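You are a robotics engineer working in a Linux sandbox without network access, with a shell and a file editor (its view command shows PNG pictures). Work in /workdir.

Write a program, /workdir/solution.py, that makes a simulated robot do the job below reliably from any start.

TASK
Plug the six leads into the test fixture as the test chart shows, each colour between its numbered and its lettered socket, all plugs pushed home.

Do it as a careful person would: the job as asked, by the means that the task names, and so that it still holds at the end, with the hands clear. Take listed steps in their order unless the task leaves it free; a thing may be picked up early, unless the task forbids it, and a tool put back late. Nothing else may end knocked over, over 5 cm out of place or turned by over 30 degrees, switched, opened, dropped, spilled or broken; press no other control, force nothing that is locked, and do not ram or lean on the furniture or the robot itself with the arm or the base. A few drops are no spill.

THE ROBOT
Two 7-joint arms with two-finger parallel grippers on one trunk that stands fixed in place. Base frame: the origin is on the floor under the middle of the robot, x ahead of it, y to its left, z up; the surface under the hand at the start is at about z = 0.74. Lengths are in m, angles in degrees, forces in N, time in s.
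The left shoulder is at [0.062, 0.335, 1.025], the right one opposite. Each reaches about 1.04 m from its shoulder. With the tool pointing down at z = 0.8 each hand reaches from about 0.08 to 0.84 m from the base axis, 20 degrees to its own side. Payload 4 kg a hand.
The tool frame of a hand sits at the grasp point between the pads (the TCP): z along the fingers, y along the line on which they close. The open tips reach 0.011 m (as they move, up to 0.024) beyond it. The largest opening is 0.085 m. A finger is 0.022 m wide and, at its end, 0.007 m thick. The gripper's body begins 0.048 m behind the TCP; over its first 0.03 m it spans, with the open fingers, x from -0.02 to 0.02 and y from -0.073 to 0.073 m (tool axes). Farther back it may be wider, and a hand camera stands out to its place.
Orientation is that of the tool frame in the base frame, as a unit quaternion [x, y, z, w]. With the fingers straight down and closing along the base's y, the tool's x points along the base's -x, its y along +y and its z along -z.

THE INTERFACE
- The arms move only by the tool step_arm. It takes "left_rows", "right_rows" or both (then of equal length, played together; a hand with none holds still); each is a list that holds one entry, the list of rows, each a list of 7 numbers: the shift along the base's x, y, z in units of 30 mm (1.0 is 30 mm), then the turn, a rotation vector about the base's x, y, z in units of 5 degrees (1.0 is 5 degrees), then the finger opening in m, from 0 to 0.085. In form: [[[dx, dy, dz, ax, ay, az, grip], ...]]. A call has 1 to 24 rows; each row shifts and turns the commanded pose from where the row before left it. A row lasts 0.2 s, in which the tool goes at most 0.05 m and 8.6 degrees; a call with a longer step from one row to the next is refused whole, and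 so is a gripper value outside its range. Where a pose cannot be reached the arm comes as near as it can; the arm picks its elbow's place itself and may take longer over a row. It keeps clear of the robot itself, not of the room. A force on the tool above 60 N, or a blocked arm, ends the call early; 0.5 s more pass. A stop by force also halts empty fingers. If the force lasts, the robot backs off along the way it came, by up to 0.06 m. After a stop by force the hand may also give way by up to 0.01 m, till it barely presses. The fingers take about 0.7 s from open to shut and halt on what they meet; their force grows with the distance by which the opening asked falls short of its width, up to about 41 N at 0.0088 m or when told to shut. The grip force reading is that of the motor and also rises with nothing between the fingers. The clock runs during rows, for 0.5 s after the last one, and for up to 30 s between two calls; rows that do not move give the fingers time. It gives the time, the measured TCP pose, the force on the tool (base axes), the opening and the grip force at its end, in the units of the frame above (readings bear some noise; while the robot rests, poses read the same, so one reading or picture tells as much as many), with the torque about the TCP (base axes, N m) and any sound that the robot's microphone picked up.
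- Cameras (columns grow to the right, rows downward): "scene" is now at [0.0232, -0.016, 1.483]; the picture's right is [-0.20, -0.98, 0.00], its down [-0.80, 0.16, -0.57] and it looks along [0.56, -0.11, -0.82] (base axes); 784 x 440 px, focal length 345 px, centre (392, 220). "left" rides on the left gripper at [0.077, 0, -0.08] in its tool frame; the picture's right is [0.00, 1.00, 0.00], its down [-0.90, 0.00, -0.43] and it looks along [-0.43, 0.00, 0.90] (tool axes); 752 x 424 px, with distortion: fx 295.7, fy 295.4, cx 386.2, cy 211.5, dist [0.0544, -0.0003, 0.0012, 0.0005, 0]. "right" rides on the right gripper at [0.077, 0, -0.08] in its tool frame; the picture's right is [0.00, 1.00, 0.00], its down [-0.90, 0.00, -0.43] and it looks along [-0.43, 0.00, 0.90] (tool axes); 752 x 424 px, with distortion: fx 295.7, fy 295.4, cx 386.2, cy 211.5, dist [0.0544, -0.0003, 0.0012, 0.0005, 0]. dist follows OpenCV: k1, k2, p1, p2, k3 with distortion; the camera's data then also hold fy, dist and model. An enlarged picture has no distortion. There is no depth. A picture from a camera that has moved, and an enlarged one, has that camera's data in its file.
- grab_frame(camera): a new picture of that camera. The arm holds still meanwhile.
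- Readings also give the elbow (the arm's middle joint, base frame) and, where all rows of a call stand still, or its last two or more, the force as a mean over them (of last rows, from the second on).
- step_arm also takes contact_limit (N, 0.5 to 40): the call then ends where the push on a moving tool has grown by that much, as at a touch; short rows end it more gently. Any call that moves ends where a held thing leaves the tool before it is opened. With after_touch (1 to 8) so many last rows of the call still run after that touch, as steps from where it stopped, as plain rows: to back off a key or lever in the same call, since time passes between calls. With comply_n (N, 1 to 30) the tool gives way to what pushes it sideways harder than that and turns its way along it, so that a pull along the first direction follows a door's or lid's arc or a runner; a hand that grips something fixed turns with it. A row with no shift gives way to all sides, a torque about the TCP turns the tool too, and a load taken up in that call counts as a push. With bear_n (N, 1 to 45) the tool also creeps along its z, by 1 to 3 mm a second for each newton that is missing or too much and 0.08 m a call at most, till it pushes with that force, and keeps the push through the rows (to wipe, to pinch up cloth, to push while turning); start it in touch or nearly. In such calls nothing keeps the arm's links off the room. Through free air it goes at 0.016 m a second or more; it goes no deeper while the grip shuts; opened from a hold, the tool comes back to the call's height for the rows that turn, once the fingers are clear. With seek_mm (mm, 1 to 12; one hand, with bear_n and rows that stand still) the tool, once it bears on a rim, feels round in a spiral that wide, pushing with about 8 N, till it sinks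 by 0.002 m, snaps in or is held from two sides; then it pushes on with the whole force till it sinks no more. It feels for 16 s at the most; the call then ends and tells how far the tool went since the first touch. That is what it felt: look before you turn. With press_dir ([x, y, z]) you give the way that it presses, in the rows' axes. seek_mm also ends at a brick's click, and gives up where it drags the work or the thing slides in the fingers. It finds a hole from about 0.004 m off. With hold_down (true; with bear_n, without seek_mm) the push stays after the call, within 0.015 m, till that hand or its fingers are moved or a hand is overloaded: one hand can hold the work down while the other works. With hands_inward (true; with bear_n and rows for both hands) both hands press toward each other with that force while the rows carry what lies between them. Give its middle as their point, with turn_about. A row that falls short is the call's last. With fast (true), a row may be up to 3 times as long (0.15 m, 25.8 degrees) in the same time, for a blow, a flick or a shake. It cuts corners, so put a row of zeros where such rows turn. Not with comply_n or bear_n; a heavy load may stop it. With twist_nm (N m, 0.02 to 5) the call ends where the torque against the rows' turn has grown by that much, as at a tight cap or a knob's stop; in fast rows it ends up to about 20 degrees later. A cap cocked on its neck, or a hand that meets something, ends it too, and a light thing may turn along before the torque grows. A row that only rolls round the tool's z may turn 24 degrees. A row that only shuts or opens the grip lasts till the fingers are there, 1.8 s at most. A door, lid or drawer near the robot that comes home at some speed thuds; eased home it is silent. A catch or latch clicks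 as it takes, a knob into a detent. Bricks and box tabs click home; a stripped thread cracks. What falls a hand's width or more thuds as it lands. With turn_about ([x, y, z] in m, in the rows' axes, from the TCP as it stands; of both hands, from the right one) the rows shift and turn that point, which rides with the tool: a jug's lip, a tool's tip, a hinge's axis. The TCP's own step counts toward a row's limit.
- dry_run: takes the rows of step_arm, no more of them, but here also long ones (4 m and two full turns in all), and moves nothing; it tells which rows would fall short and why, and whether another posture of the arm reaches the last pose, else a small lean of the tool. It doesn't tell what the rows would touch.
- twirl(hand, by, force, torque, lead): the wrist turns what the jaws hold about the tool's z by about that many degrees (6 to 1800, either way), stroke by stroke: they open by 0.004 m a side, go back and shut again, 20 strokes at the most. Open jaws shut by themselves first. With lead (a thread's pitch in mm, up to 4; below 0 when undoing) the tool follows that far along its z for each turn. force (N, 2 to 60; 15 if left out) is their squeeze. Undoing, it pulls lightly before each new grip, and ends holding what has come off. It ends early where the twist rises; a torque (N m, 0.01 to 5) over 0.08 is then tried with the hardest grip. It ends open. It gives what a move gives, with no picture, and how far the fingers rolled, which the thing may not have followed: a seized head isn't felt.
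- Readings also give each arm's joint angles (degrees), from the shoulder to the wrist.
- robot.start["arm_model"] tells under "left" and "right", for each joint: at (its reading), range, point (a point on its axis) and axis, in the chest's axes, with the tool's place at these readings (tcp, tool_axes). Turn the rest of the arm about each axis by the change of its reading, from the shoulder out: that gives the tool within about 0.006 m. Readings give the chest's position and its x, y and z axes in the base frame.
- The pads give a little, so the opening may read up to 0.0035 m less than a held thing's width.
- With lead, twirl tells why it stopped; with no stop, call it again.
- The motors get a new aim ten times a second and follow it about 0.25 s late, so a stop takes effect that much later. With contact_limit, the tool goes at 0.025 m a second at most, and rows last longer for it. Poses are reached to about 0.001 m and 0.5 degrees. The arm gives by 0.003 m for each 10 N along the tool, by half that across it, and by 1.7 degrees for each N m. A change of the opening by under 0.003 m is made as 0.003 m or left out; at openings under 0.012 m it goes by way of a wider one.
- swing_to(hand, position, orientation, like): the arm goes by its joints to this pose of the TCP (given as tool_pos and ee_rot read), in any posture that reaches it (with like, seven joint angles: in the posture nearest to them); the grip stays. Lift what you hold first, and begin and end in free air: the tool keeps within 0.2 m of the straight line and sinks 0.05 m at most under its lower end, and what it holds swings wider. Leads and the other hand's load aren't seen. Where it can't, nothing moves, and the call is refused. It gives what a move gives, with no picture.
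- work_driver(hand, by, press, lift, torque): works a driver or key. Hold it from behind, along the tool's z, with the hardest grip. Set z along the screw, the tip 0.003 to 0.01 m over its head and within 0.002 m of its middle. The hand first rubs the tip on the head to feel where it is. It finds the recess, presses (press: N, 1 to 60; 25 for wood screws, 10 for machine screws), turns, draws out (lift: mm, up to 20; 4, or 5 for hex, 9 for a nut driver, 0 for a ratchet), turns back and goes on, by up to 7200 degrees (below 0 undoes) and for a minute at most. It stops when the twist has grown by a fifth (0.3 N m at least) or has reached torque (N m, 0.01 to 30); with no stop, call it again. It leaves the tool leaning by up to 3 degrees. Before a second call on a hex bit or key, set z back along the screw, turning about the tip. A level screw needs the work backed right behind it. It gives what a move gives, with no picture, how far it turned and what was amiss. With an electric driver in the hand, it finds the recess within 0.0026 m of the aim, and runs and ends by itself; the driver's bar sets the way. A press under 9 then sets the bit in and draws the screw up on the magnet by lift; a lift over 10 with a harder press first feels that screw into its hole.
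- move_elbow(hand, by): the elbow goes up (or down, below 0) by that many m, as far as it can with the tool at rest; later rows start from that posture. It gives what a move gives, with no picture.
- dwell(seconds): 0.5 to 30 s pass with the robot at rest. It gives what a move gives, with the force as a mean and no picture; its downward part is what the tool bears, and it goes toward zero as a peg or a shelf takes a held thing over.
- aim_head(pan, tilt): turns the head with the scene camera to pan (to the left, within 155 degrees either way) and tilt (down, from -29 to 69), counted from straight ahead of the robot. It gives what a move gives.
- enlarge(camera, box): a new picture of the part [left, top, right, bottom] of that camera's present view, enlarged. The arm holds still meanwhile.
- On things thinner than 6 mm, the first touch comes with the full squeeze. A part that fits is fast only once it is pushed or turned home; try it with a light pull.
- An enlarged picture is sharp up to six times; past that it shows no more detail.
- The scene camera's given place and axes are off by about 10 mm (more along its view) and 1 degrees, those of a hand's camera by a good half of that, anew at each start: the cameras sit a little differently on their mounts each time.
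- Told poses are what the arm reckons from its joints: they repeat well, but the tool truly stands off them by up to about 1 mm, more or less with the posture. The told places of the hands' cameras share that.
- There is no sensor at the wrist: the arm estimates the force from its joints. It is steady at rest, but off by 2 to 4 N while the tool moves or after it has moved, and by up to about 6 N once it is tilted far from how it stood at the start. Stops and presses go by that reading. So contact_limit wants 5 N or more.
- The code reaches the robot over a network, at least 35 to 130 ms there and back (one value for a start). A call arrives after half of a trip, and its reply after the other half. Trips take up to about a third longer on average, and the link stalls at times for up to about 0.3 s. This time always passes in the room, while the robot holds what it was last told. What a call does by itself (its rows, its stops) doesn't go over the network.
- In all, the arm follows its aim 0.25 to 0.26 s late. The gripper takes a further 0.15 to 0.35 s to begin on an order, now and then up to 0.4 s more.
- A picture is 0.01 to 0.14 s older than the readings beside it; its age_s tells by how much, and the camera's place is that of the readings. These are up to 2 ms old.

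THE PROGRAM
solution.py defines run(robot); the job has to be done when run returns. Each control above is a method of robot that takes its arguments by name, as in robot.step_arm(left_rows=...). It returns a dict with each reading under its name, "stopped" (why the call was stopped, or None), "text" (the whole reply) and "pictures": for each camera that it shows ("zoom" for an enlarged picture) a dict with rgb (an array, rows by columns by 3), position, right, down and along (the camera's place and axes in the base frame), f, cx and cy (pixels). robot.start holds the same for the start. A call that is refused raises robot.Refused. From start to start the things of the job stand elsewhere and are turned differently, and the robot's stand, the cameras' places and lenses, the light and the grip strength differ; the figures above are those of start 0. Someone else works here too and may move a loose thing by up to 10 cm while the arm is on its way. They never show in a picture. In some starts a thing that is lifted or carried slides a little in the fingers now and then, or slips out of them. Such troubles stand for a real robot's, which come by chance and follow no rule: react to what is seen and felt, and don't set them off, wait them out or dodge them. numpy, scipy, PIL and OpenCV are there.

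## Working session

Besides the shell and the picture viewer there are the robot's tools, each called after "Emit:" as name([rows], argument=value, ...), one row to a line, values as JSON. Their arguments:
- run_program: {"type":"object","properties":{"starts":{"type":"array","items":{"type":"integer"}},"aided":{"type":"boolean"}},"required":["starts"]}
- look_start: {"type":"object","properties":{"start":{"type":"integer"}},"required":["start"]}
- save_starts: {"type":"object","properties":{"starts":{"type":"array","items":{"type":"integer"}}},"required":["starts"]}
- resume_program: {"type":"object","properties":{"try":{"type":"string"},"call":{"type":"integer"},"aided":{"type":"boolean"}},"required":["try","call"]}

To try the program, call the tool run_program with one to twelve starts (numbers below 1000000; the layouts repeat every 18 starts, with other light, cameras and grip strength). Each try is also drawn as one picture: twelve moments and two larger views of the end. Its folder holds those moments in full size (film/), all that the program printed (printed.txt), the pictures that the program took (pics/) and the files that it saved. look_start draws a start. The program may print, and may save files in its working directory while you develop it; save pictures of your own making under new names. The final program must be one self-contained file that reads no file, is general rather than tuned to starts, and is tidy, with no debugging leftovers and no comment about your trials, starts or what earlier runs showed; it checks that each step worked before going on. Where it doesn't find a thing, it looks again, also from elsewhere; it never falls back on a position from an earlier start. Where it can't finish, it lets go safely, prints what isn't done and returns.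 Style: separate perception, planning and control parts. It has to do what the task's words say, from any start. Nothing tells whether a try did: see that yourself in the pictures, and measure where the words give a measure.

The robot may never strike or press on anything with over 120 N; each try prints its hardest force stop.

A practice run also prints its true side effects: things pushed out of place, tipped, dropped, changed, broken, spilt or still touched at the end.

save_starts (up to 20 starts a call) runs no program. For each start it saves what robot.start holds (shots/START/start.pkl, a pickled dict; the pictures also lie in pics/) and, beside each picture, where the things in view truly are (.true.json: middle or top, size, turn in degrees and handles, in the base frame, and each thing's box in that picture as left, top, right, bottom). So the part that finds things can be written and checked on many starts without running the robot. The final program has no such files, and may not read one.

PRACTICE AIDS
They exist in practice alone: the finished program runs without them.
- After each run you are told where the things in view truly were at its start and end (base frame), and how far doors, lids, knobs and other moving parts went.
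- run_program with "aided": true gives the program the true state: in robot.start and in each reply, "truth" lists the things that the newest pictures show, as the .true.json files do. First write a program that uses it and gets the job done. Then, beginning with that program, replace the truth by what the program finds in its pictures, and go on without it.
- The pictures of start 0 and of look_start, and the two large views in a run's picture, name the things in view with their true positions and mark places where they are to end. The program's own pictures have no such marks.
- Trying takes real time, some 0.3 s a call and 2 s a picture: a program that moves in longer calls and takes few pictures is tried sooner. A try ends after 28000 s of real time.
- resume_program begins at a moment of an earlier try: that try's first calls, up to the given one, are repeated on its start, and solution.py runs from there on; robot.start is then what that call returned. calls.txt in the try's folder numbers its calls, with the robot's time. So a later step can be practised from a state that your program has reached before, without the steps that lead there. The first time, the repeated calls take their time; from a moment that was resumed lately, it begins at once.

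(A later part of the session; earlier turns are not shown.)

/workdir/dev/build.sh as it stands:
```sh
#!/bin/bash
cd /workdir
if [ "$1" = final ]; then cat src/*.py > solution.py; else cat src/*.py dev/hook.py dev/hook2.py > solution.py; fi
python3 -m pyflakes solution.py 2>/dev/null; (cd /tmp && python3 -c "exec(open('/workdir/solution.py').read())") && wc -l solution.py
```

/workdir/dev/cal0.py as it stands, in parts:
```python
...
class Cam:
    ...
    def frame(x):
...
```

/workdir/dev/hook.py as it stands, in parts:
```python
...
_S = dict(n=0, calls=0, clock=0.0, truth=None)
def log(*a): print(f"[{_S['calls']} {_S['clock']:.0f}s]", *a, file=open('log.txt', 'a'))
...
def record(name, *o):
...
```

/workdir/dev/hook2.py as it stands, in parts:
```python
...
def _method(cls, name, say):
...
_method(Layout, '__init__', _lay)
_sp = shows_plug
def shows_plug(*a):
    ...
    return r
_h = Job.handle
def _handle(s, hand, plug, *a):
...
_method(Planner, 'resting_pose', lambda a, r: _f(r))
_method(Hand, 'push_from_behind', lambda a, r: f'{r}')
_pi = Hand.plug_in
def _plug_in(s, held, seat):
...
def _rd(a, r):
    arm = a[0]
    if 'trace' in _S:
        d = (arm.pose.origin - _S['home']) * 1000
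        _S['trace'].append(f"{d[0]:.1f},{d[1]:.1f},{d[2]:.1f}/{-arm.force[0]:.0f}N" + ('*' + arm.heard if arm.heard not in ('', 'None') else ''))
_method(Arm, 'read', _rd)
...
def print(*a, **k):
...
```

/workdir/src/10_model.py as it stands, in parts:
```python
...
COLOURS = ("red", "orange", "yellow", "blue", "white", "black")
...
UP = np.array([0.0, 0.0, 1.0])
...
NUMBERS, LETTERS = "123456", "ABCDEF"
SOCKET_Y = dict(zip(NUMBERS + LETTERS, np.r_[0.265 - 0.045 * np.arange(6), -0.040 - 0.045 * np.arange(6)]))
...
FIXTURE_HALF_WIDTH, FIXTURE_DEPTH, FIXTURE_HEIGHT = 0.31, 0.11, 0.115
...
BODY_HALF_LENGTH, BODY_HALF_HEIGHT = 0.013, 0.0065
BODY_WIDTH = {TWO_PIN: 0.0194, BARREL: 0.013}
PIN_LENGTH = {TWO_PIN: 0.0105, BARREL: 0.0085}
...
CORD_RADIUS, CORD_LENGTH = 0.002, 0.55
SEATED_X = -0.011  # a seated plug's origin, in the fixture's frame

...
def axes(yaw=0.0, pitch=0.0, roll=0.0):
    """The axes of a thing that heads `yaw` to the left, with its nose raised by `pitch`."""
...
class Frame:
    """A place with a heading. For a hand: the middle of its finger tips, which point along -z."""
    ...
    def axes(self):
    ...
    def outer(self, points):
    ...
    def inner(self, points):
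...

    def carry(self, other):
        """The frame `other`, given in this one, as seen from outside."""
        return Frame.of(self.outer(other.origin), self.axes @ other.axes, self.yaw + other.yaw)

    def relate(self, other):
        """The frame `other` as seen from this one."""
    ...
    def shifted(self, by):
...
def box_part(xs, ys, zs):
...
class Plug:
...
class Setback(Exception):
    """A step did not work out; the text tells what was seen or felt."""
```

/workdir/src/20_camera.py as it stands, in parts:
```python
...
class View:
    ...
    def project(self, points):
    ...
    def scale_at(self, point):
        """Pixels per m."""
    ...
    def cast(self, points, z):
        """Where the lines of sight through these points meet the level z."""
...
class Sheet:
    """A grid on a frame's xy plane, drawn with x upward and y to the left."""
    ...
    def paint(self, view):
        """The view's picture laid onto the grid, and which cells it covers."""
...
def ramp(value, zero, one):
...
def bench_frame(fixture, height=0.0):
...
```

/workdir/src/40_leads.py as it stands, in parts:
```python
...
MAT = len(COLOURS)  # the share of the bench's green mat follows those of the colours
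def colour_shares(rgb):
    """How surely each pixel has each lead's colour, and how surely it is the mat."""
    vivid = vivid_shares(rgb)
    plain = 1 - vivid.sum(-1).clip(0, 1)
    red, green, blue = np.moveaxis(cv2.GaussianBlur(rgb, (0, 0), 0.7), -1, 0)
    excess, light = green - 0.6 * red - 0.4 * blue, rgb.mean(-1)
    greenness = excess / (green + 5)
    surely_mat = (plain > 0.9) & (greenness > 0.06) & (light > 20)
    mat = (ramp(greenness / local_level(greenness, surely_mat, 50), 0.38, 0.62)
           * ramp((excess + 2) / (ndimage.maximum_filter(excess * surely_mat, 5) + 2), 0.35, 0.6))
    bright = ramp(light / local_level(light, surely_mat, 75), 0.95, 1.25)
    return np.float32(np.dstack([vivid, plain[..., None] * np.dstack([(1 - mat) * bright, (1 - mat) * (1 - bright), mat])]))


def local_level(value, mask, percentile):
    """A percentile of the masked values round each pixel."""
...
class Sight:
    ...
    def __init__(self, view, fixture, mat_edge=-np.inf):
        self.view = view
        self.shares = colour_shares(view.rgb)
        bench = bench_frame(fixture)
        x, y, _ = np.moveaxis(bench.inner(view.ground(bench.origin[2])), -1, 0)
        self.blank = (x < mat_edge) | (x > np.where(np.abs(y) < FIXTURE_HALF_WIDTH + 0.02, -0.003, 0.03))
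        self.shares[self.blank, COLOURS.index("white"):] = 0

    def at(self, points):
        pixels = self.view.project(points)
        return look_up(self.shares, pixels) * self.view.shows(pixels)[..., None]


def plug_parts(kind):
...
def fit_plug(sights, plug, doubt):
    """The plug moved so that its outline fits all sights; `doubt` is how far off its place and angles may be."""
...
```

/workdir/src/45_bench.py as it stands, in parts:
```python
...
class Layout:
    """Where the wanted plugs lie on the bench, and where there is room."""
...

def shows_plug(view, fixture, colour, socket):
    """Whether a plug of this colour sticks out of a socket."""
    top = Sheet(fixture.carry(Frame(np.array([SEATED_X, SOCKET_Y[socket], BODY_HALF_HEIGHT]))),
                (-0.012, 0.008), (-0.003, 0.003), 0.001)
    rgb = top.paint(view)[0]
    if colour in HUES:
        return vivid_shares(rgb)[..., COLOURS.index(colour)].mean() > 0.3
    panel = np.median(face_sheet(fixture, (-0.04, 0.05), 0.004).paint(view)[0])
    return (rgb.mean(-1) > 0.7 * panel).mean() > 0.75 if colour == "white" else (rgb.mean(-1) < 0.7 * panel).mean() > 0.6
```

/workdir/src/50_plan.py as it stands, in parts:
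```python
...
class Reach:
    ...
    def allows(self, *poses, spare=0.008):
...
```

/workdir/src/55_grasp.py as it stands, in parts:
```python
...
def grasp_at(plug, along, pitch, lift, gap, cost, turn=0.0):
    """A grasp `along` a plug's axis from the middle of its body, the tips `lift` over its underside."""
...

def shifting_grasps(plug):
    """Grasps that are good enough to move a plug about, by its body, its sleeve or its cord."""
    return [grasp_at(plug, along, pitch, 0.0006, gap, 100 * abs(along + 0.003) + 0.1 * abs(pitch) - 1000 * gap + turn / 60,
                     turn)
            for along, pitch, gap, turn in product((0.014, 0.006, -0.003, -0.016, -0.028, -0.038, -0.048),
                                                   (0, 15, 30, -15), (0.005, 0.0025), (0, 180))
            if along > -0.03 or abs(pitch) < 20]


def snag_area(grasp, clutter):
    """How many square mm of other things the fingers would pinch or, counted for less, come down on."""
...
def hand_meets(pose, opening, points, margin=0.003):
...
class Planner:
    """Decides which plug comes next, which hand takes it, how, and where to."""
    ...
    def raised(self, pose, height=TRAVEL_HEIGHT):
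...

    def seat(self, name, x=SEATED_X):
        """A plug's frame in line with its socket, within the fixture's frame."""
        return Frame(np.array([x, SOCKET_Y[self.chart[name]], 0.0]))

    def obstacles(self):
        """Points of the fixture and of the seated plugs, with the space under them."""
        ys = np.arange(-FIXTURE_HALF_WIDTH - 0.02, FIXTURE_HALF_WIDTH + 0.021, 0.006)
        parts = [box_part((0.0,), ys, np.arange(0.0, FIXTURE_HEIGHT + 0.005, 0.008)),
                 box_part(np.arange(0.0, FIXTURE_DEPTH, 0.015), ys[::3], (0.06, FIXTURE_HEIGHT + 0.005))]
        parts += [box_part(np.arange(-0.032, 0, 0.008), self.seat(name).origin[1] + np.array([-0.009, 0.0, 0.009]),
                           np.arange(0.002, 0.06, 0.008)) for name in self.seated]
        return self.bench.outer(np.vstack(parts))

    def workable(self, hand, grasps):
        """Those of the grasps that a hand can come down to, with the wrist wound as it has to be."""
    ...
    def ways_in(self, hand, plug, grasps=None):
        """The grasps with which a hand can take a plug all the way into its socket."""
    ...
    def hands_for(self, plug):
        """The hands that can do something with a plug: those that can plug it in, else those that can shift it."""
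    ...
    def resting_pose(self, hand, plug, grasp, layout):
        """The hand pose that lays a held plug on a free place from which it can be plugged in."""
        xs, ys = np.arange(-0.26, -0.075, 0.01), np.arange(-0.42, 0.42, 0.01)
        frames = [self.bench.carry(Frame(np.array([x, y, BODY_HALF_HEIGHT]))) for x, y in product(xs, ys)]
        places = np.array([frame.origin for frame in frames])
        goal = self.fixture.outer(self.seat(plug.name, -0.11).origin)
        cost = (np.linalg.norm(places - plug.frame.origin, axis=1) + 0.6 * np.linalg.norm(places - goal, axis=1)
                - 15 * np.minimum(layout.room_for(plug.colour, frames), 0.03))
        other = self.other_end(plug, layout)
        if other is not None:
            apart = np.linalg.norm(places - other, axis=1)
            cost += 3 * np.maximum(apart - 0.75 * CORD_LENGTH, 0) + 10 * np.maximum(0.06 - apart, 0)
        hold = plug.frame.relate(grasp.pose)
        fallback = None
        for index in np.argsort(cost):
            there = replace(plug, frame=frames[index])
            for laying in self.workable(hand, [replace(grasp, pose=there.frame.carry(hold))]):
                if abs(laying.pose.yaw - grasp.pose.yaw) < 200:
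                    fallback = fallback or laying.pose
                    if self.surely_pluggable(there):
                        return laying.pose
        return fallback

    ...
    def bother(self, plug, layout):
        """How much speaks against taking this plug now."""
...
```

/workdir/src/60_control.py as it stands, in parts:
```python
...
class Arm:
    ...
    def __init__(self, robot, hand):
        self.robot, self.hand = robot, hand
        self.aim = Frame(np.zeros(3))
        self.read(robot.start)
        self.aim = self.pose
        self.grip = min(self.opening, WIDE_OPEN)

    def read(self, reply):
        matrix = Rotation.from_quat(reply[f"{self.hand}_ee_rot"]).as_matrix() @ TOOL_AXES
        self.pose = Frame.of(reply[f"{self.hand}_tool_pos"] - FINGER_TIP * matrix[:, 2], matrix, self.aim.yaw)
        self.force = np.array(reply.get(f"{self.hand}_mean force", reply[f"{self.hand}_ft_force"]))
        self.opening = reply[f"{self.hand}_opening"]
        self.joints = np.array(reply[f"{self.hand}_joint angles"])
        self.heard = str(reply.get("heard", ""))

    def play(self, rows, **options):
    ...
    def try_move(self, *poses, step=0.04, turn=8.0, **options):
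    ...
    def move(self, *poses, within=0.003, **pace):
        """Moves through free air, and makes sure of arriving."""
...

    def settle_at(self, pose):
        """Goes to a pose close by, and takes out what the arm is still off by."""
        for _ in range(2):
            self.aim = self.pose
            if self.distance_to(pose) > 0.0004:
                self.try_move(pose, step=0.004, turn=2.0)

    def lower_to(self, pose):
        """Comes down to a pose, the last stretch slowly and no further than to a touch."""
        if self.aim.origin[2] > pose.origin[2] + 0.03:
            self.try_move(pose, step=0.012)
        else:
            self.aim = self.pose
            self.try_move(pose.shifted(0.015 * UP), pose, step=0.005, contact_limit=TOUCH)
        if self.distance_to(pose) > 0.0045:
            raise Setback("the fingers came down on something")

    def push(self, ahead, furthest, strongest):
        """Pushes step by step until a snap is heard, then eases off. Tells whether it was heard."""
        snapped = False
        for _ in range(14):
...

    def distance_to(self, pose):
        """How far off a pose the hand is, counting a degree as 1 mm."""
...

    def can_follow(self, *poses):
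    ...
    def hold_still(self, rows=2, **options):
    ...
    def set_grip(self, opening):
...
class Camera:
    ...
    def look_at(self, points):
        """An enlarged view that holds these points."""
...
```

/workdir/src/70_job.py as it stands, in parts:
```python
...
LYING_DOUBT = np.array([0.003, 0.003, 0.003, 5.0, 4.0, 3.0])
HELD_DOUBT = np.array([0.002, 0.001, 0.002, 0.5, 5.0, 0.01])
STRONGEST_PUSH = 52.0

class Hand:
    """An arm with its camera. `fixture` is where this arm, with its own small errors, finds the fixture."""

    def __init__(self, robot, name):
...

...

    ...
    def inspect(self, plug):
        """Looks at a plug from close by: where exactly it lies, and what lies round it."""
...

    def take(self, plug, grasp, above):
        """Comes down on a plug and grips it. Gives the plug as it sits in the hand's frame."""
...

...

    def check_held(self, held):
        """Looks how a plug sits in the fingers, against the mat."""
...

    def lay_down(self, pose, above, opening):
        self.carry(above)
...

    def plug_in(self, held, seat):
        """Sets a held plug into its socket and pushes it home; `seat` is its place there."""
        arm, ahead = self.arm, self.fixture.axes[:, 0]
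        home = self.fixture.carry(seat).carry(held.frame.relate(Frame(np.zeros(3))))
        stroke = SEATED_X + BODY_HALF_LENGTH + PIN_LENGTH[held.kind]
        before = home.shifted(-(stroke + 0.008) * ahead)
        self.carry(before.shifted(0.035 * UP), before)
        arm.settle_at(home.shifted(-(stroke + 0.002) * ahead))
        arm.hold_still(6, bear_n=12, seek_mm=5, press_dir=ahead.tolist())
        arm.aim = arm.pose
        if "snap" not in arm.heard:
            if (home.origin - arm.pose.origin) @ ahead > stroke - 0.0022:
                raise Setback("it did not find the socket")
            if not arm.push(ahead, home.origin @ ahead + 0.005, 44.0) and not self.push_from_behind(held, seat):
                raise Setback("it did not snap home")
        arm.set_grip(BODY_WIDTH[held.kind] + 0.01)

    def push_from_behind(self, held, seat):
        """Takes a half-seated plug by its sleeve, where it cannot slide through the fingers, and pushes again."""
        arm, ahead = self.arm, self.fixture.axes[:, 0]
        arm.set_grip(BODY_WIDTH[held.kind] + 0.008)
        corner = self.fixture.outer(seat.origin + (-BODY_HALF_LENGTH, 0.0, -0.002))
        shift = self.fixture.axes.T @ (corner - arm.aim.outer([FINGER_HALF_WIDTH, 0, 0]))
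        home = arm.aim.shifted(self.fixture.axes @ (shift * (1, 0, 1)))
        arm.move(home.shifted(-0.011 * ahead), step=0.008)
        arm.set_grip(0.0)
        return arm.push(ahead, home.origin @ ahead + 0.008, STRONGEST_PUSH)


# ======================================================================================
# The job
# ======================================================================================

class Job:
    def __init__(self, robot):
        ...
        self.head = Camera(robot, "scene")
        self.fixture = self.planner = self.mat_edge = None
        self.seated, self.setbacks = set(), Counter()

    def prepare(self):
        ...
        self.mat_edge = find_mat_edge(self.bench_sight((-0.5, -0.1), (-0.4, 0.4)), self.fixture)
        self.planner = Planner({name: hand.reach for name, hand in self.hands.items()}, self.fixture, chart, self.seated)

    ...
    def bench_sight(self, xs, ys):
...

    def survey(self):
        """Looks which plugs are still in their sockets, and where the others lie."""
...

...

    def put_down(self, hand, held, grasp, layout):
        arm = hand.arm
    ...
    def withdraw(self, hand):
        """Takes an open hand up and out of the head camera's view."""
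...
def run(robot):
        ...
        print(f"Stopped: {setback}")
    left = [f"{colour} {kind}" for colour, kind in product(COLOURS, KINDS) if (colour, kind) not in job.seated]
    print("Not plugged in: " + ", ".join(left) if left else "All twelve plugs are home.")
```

```bash
cd /workdir; cat > dev/t_face.py <<'E'
exec(open('/workdir/dev/load.py').read())
F=pickle.load(open('/workdir/dev/faces.pkl','rb'))
def feats(view,empty,fixture,socket):
    top=fixture.carry(Frame(np.array([0.0,SOCKET_Y[socket],BODY_HALF_HEIGHT])))
    mouth=Sheet(fixture.carry(Frame(np.array([0.0,SOCKET_Y[socket],0]))),(-0.002,0.003),(-0.007,0.007) if socket in NUMBERS else (-0.004,0.004),0.0005)
    mouth.frame=replace(mouth.frame,pitch=90.0)
    a,b=(mouth.paint(v)[0].mean(-1).ravel() for v in (view,empty))
    c,d=(Sheet(top,(-0.028,-0.020),(-0.005,0.005),0.001).paint(v)[0] for v in (view,empty))
    return np.round([np.corrcoef(a,b)[0,1],np.abs(a-b).mean()/b.mean(),(np.abs(c-d).max(-1)>0.25*d.max()).mean()],2)
for s,l in F.items():
    print('start',s)
    for k in SOCKET_Y:
            seen=[]
            for i,(v,fx,w) in enumerate(l[1:],1):
                f=feats(v,l[0][0],fx,k)
                if not seen or np.abs(f-seen[-1][1]).max()>0.25: seen.append((i,f))
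            print(' ',k,' '.join(f'{i}:{f}' for i,f in seen[:5]))
E
python3 dev/t_face.py
```

```text
start 0
  1 1:[0.99 0.06 0.  ] 14:[-0.27  3.35  1.  ]
  2 1:[0.99 0.06 0.  ] 22:[0.55 0.61 1.  ]
  3 1:[-0.17  4.77  1.  ]
  4 1:[1.   0.05 0.  ] 7:[0.04 1.19 1.  ]
  5 1:[0.99 0.06 0.  ] 4:[0.01 0.7  1.  ] 38:[-0.29  0.74  1.  ] 39:[-0.02  0.73  1.  ]
  6 1:[1.   0.05 0.  ]
  A 1:[1.   0.06 0.  ] 17:[-0.11  3.09  1.  ]
  B 1:[0.99 0.08 0.  ] 2:[-0.1   4.48  0.97]
  C 1:[0.99 0.06 0.  ] 8:[0.05 1.4  0.98]
  D 1:[1.   0.06 0.  ] 11:[-0.12  2.39  0.99]
  E 1:[1.   0.06 0.  ] 5:[-0.11  1.24  0.96]
  F 1:[0.99 0.08 0.  ] 3:[0.1  0.84 0.82]
start 3
  1 1:[0.99 0.06 0.  ] 2:[-0.11  3.33  1.  ]
  2 1:[0.99 0.05 0.  ] 14:[0.19 1.6  1.  ]
  3 1:[0.98 0.06 0.  ] 10:[0.13 0.68 1.  ] 11:[0.98 0.07 0.  ] 12:[-0.01  5.34  1.  ]
  4 1:[0.98 0.08 0.  ] 33:[0.4  1.24 1.  ]
  5 1:[0.98 0.07 0.  ] 4:[0.2  0.64 1.  ]
  6 1:[0.99 0.06 0.  ] 20:[0.12 2.61 1.  ] 32:[-0.14  2.64  1.  ]
  A 1:[-0.14  4.44  1.  ]
  B 1:[0.99 0.09 0.  ] 9:[-0.19  6.68  1.  ] 11:[-0.23  7.    1.  ]
  C 1:[0.99 0.06 0.  ] 15:[0.08 1.96 1.  ]
  D 1:[0.99 0.07 0.  ] 31:[-0.02  2.59  1.  ]
  E 1:[0.99 0.08 0.  ] 6:[0.09 1.18 1.  ] 10:[0.13 1.44 1.  ]
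  F 1:[0.99 0.08 0.  ] 3:[0.3  0.7  0.85]
start 4
  1 1:[1.   0.03 0.  ] 15:[0.75 0.47 1.  ]
  2 1:[1.   0.03 0.  ] 3:[0.82 0.43 1.  ]
  3 1:[-0.12  3.87  1.  ]
  4 1:[1.   0.02 0.  ] 11:[-0.02  1.04  1.  ]
  5 1:[1.   0.03 0.  ] 6:[0.05 0.63 1.  ]
  6 1:[1.   0.02 0.  ]
  A 1:[1.   0.02 0.  ] 18:[-0.18  3.23  1.  ]
  B 1:[1.   0.03 0.  ] 2:[-0.53  4.39  1.  ] 11:[-0.25  4.54  1.  ]
  C 1:[1.   0.02 0.  ] 4:[-0.56  1.28  1.  ]
  D 1:[1.   0.02 0.  ] 12:[-0.45  2.27  1.  ]
  E 1:[1.   0.02 0.  ] 8:[-0.47  1.2   1.  ]
  F 1:[1.   0.03 0.  ] 7:[-0.59  0.86  0.96]
start 13
  1 1:[1.   0.02 0.  ] 10:[0.11 3.17 1.  ]
  2 1:[1.   0.02 0.  ] 6:[0.12 1.28 1.  ]
  3 1:[1.   0.02 0.  ] 25:[0.27 4.17 1.  ]
  4 1:[1.   0.03 0.  ] 9:[0.21 1.12 1.  ]
  5 1:[1.   0.02 0.  ] 5:[0.15 0.65 1.  ]
  6 1:[-0.09  2.68  1.  ]
  A 1:[1.   0.03 0.  ] 12:[0.19 3.44 0.96] 18:[0.14 3.12 1.  ]
  B 1:[1.   0.02 0.  ] 22:[-0.1   4.35  1.  ]
  C 1:[1.   0.02 0.  ] 7:[-0.02  1.42  1.  ] 12:[0.  1.7 1. ]
  D 1:[1.   0.02 0.  ] 2:[0.08 2.02 1.  ]
  E 1:[1.   0.03 0.  ] 8:[0.19 1.14 0.98]
  F 1:[1.   0.02 0.  ] 3:[0.1  0.82 0.81]
```

```bash
cd /workdir; cat > dev/t_gb.py <<'E'
exec(open('/workdir/dev/load.py').read())
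R=pickle.load(open('/workdir/dev/r8.pkl','rb'))
for s,l in R.items():
    out=[]
    for name,views,args in l[::7]:
        for v in views[:2]:
            rgb=v.rgb; sh=colour_shares(rgb); m=cv2.erode((sh[...,MAT]>0.9).astype(np.uint8),np.ones((15,15)))>0
            b=cv2.GaussianBlur(rgb,(0,0),0.7); gb=((b[...,1]-b[...,2])/(b[...,1]+5))[m]
            if len(gb)>1000: out.append(np.percentile(gb,[0.1,2,50]))
            v.picture.pop('rgb',None)
    print(s,len(out),np.min(out,0),np.median(out,0))
E
python3 dev/t_gb.py
```

```text
0 25 [0.0316 0.065  0.1392] [0.137  0.1599 0.2139]
3 22 [0.0053 0.0312 0.1556] [0.0906 0.1382 0.2208]
4 22 [0.0072 0.0835 0.1931] [0.1719 0.1854 0.2164]
13 21 [0.0155 0.0306 0.1518] [0.0599 0.0857 0.2095]
```

```bash
cd /workdir; cp -r src dev/src_v1; python3 - <<'E'
import re
def sub(f,a,b,n=1):
    s=open(f).read(); assert s.count(a)>=1,(f,a); assert n!=1 or s.count(a)==1,(f,a,s.count(a)); open(f,'w').write(s.replace(a,b))
def between(f,a,b,new):
    s=open(f).read(); i=s.index(a); j=s.index(b,i) if b else len(s); open(f,'w').write(s[:i]+new+s[j:])
open('dev/ed.py','w').write('''def sub(f,a,b):
    f='/workdir/'+f;s=open(f).read(); assert s.count(a)==1,(f,a,s.count(a)); open(f,'w').write(s.replace(a,b))
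def between(f,a,b,new):
    f='/workdir/'+f;s=open(f).read(); assert s.count(a)==1,(f,a,s.count(a)); i=s.index(a); j=s.index(b,i+1) if b else len(s); open(f,'w').write(s[:i]+new+s[j:])
''')
sub('src/10_model.py',"SEATED_X = -0.011  # a seated plug's origin, in the fixture's frame","HOME_X, PROUD_X = -0.013, -0.019  # a plug's origin in the fixture's frame: pushed home, and only set in")
sub('src/55_grasp.py',"x=SEATED_X","x=HOME_X")
sub('src/40_leads.py',"""    mat = (ramp(greenness / local_level(greenness, surely_mat, 50), 0.38, 0.62)
""","""    mat = (ramp(greenness / local_level(greenness, surely_mat, 50), 0.38, 0.62) * ramp(blue / (green + 5), 1.05, 1.0)
""")
between('src/40_leads.py',"        bench = bench_frame(fixture)\n        x, y, _","    def at(self",'''        bench = bench_frame(fixture)
        ground = view.ground(bench.origin[2])
        x, y, _ = np.moveaxis(bench.inner(ground), -1, 0)
        under_plugs = bench.inner(view.cast(ground, fixture.origin[2] - BODY_HALF_HEIGHT))[..., 0] > -0.028
        hidden = np.where(np.abs(y) < FIXTURE_HALF_WIDTH + 0.02, (x > -0.003) | under_plugs, x > 0.03)
        self.blank = hidden | (x < mat_edge)
        self.shares[hidden] = 0
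        self.shares[self.blank, COLOURS.index("white"):] = 0

''')
between('src/45_bench.py',"def shows_plug",None,'''EMPTY, PROUD, HOME = "empty", "proud", "home"


def socket_state(view, unused, fixture, socket):
    """Whether a socket holds a plug and how deep, by how it differs from a view of it `unused`."""
    y, half = SOCKET_Y[socket], 0.007 if socket in NUMBERS else 0.004
    back = Sheet(fixture.shifted(BODY_HALF_HEIGHT * UP), (-0.028, -0.02), (y - 0.005, y + 0.005), 0.001)
    now, before = (back.paint(v)[0] for v in (view, unused))
    if (np.abs(now - before).max(-1) > 0.25 * before.max()).mean() < 0.55:
        return EMPTY
    rims = Sheet(replace(fixture, pitch=90.0), (-0.001, 0.003), (y - half, y + half), 0.0005)
    now, before = (rims.paint(v)[0].mean(-1).ravel() for v in (view, unused))
    return PROUD if np.corrcoef(now, before)[0, 1] > 0.5 and now.mean() < 1.8 * before.mean() else HOME
''')
# control
between('src/60_control.py',"    def settle_at","    def lower_to","")
between('src/60_control.py',"    def push(","    def distance_to",'''    def push(self, ahead, furthest, strain):
        """Pushes step by step until a snap is heard, or until the arm has given by `strain` m; then eases off."""
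        def gone(pose):
            return pose.origin @ ahead

        while not self.snapped and gone(self.pose) < gone(furthest) and gone(self.aim) - gone(self.pose) < strain:
            if not self.try_move(self.aim.shifted(0.003 * ahead), step=0.002):
                break
        self.ease_off(ahead)

    def ease_off(self, ahead):
        for _ in range(2):
            self.try_move(self.aim.shifted((self.pose.origin - self.aim.origin) @ ahead * ahead), step=0.008)

''')
sub('src/60_control.py','''        self.heard = str(reply.get("heard", ""))
''','''        self.snapped |= "snap" in str(reply.get("heard"))
''')
sub('src/60_control.py','''        self.aim = Frame(np.zeros(3))
''','''        self.aim, self.snapped = Frame(np.zeros(3)), False
''')
# job
between('src/70_job.py',"HELD_DOUBT = ","\n\nclass Hand",'''HELD_DOUBT = np.array([0.002, 0.001, 0.002, 0.5, 4.0, 0.01])
RIDE_UP = 0.0004  # how far a hand rises under its own push
''')
between('src/70_job.py',"    def check_held","    def lay_down",'''    def check_held(self, held, strict):
        """Looks how a plug sits in the fingers. Only its place to the side can be measured finely."""
        expected = replace(held, frame=self.arm.pose.carry(held.frame))
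        sight = self.sight(expected.frame.outer([-0.004, 0, 0]), 0.035)
        seen = fit_plug([sight], expected, HELD_DOUBT)
        off = np.linalg.norm(np.diff(sight.view.project([seen.frame.origin, expected.frame.origin]), axis=0))
        if seen.quality > 0.2 and off < 0.004 * sight.view.scale_at(seen.frame.origin):
            aside = np.clip(expected.frame.inner(seen.frame.origin)[1], -0.0015, 0.0015)
            return replace(held, frame=held.frame.shifted(aside * held.frame.axes[:, 1]))
        if strict:
            raise Setback("it does not sit in the fingers as it was taken")
        return held

''')
between('src/70_job.py',"    def plug_in","\n\n# ====",'''    def plug_in(self, held, seat):
        """Sets a held plug into its socket, pushes, and lets go. Tells whether it snapped home."""
        arm, ahead = self.arm, self.fixture.axes[:, 0]
        home = self.fixture.carry(seat.shifted(-RIDE_UP * UP)).carry(held.frame.relate(Frame(np.zeros(3))))
        mouth = home.shifted(-PIN_LENGTH[held.kind] * ahead)

        def entered():
            return arm.snapped or (arm.pose.origin - mouth.origin) @ ahead > 0.0023

        self.carry(mouth.shifted(0.035 * UP - 0.007 * ahead), mouth.shifted(-0.007 * ahead))
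        off = arm.aim.origin - arm.pose.origin
        arm.snapped = False
        arm.try_move(mouth.shifted(0.008 * ahead + off * ramp(np.abs(off), 0.0004, 0.001)), step=0.003)
        if not entered():
            arm.ease_off(ahead)
            arm.hold_still(6, bear_n=14, seek_mm=5, press_dir=ahead.tolist())
            arm.aim = arm.pose
        if not entered():
            raise Setback("it did not find the socket")
        arm.push(ahead, home.shifted(0.005 * ahead), 0.017)
        arm.set_grip(BODY_WIDTH[held.kind] + 0.01)
        return arm.snapped

    def press_home(self, grasp, strain):
        """Grips a plug that stands proud of its socket, and pushes. Tells whether it snapped home."""
        arm, ahead = self.arm, self.fixture.axes[:, 0]
        arm.lower_to(grasp.pose)
        self.grip(grasp)
        arm.snapped = False
        arm.push(ahead, grasp.pose.shifted((HOME_X - PROUD_X + 0.004) * ahead), strain)
        return arm.snapped
''')
between('src/70_job.py',"    def take(","    def carry(",'''    def approach(self, grasp, above):
        """Brings the open fingers to just over a grasp."""
        arm = self.arm
        arm.grip = grasp.opening
        path = [replace(above, origin=np.r_[above.origin[:2], max(above.origin[2], arm.aim.origin[2])]), above]
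        if not arm.can_follow(*path, grasp.pose):
            raise Setback("the arm cannot follow the way to it")
        arm.move(*path)
        arm.lower_to(grasp.pose.shifted(0.02 * UP))

    def grip(self, grasp):
        self.arm.set_grip(0.0)
        opening = self.arm.opening
        if not grasp.widths[0] < opening < grasp.widths[1]:
            self.arm.set_grip(grasp.opening)
            raise Setback(f"the fingers shut to {1000 * opening:.1f} mm")

    def take(self, plug, grasp):
        """Grips a plug that lies under the fingers. Gives the plug as it sits in the hand's frame."""
        again = fit_plug([self.sight(plug.frame.origin, 0.03)], plug, LYING_DOUBT * [1, 1, 0.01, 1, 0.01, 0.01])
        if again.quality < 0.2 or np.linalg.norm(again.frame.origin - plug.frame.origin) > 0.003:
            raise Setback("it has moved")
        self.arm.lower_to(grasp.pose)
        held = self.arm.pose.relate(plug.frame)
        self.grip(grasp)
        return replace(plug, frame=Frame(held.origin * (1, 0, 1), 180.0 * round(held.yaw / 180), held.pitch))

''')
between('src/70_job.py',"    def survey(","    def put_down",'''    def face_view(self):
        return self.head.look_at(self.fixture.outer(box_part((0, -0.04), (-0.3, 0.3), (-0.05, 0.05))))

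    def check_sockets(self):
        """Looks which plugs are still in their sockets, and which of them stand proud."""
        view = self.face_view()
        for name in list(self.seated):
            state = socket_state(view, self.unused_face, self.fixture, self.planner.chart[name])
            if state == EMPTY:
                del self.seated[name]
            elif state == PROUD and self.setbacks[name] < MOST_SETBACKS:
                self.seated[name] = PROUD

    def survey(self):
        sights = [self.bench_sight((self.mat_edge - 0.04, 0.01), ys) for ys in ((-0.04, 0.52), (-0.52, 0.04))]
        return Layout(sights, self.fixture, self.mat_edge, set(self.planner.chart) - set(self.seated))

    def work(self):
        planner = self.planner
        for _ in range(MOST_TURNS):
            self.check_sockets()
            layout = self.survey()
            proud = [planner.set_in(name, self.fixture) for name, state in self.seated.items() if state == PROUD]
            loose = sorted(layout.plugs.values(), key=lambda p: planner.bother(p, layout) + 1.2 * self.setbacks[p.name])
            plug = next((plug for plug in proud + loose if self.setbacks[plug.name] < MOST_SETBACKS), None)
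            if plug is None:
                return
            self.seated.pop(plug.name, None)
            names = planner.hands_for(plug)
            if not names:
                self.setbacks[plug.name] += 2
                continue
            hand = self.hands[names[self.setbacks[plug.name] % len(names)]]
            try:
                if plug in proud:
                    self.press_home(hand, plug.name, layout)
                else:
                    self.handle(hand, plug, layout)
            except (Setback, self.robot.Refused) as setback:
                print(f"{plug.colour} {plug.kind} plug: {setback}")
                self.setbacks[plug.name] += 1
            self.withdraw(hand)

    def handle(self, hand, plug, layout):
        """Plugs a plug in, or else moves it to where that can be done."""
        planner, setbacks = self.planner, self.setbacks[plug.name] + self.shifts[plug.name]
        plug, clutter = hand.inspect(plug)

        def best(grasps):
            return min(grasps, key=lambda grasp: grasp.cost + snag_area(grasp, clutter), default=None)

        grasp = best(planner.ways_in(hand.name, plug))
        direct = grasp is not None and snag_area(grasp, clutter) < 14 + 12 * setbacks
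        if not direct:
            grasp = best(planner.workable(hand.name, shifting_grasps(plug)))
            self.setbacks[plug.name] += self.shifts[plug.name] > 0
            self.shifts[plug.name] += 1
        if grasp is None:
            raise Setback("there is no way to take it")
        hand.approach(grasp, planner.raised(grasp.pose))
        held = hand.take(plug, grasp)
        try:
            drawn = grasp.pose.shifted(0.003 * UP - 0.015 * plug.frame.axes[:, 0])
            if hand_meets(drawn, grasp.opening, planner.obstacles()):
                drawn = grasp.pose
            hand.carry(drawn, planner.raised(drawn))
            if not direct:
                return
            hand.carry(planner.showing_pose(hand.name, plug.name))
            if hand.plug_in(hand.check_held(held, setbacks < 3), planner.seat(plug.name)):
                self.seated[plug.name] = HOME
                return
        finally:
            if hand.arm.grip == 0:
                self.put_down(hand, held, grasp, layout)
        self.press_home(hand, plug.name, layout)

    def press_home(self, hand, name, layout):
        """Takes a fresh grip on a plug that stands proud and pushes it home, or else takes it out again."""
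        plug = self.planner.set_in(name, hand.fixture)
        grasps = list(self.planner.ways_in(hand.name, plug, pressing_grasps(plug)))
        self.seated[name] = PROUD
        if not grasps:
            raise Setback("there is no way to take it")
        for grasp, strain in ((grasps[0], 0.017), (grasps[-1], 0.024)):
            hand.approach(grasp, self.planner.raised(grasp.pose))
            if hand.press_home(grasp, strain):
                self.seated[name] = HOME
            elif strain > 0.02:
                del self.seated[name]
                self.put_down(hand, replace(plug, frame=grasp.pose.relate(plug.frame)), grasp, layout)
                raise Setback("it did not snap home")
            hand.arm.set_grip(grasp.opening)
            if self.seated[name] == HOME:
                return

''')
sub('src/70_job.py',"self.fixture = self.planner = self.mat_edge = None\n        self.seated, self.setbacks = set(), Counter()","self.fixture = self.planner = self.mat_edge = self.unused_face = None\n        self.seated, self.setbacks, self.shifts = {}, Counter(), Counter()")
sub('src/70_job.py',"        self.planner = Planner(","        self.unused_face = self.face_view()\n        self.planner = Planner(")
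sub('src/70_job.py',"class Job:","MOST_TURNS, MOST_SETBACKS = 48, 8\n\n\nclass Job:")
sub('src/70_job.py',"if (colour, kind) not in job.seated]","if job.seated.get((colour, kind)) != HOME]")
sub('src/55_grasp.py',"def shifting_grasps",'''def pressing_grasps(plug):
    """Grasps for a plug that is already set into its socket; the later ones can push harder."""
    return [grasp_at(plug, -0.005, pitch, lift, 0.005, 0.0) for pitch, lift in ((12, 0.0005), (19, 0.0), (26, -0.001), (33, -0.002))]


def shifting_grasps''')
sub('src/55_grasp.py',"    def obstacles",'''    def set_in(self, name, fixture):
        """A plug as it stands in its socket before it is pushed home."""
        return Plug(*name, fixture.carry(self.seat(name, PROUD_X)))

    def showing_pose(self, hand, name):
        """A pose before a plug's socket in which the hand's camera has the mat behind the plug."""
        poses = [self.raised(self.fixture.carry(replace(self.seat(name, x), pitch=pitch)))
                 for x, pitch in ((-0.145, 0.0), (-0.18, 4.0), (-0.22, 9.0))]
        return next((pose for pose in poses if self.reach[hand].allows(pose)), poses[-1])

    def obstacles''')
E
```

```text
(no output)
```

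```bash
cd /workdir; python3 - <<'E'
exec(open('dev/ed.py').read())
between('src/70_job.py',"            if hand.press_home(grasp, strain):","    def put_down",'''            if hand.press_home(grasp, strain):
                self.seated[name] = HOME
                hand.arm.set_grip(grasp.opening)
                return
        del self.seated[name]
        self.put_down(hand, replace(plug, frame=grasp.pose.relate(plug.frame)), grasp, layout)
        raise Setback("it did not snap home")

''')
sub('src/70_job.py',"        arm.grip = grasp.opening\n","        arm.set_grip(grasp.opening)\n")
sub('src/55_grasp.py',"np.arange(-0.26, -0.075, 0.01)","np.arange(-0.26, -0.095, 0.01)")
between('dev/hook2.py',"_sp = shows_plug","_h = Job.handle",'''_sp = socket_state
def socket_state(*a):
    r = _sp(*a)
    if r != HOME: log('SOCKET', a[3], r); record('socket_state', a, r)
    return r
''')
sub('dev/hook2.py',"_method(Hand, 'push_from_behind', lambda a, r: f'{r}')\n",'''_ph = Hand.press_home
def _press_home(s, grasp, strain):
    _S['trace'] = []; _S['home'] = grasp.pose.origin + 0.006 * s.fixture.axes[:, 0]
    try: return _ph(s, grasp, strain)
    finally: log('press_home', ' '.join(_S.pop('trace')))
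Hand.press_home = _press_home
''')
sub('dev/hook2.py',"('*' + arm.heard if arm.heard not in ('', 'None') else '')","('*' + str(a[1]['heard']) if a[1].get('heard') else '')")
E
dev/build.sh; cat dev/ins.py
```

```text
1581 solution.py
import sys,re,glob
for f in sorted(glob.glob(f'/workdir/runs/{sys.argv[1]}*/log.txt')):
    print(f.split('/')[-2]);fit=''
    for l in open(f):
        l=l.split('] ',1)[-1].strip()
        if l.startswith('====='):w=l.split();who=w[1][0]+' '+w[2][:3]+w[3][0]
        if l.startswith('fit_plug 1'):m=re.search(r'moved \((.*?)\)',l).group(1).split();fit=f"{m[0]},{m[1]},{m[2]},p{m[5]}"
        if l.startswith('took'):op=l.split()[-1]
        if l.startswith('plug_in'):
            t=l.split()[1:];k=[i for i,x in enumerate(t) if 'snap' in x]
            F=max(int(re.search(r'/(-?\d+)N',x).group(1)) for x in t)
            print(' ',who,op,fit,'|',*t[2:4],'|',(f"{t[k[0]-1]} -> {t[-2]} n{k[0]}" if k else f'FAIL max {F}'))
```

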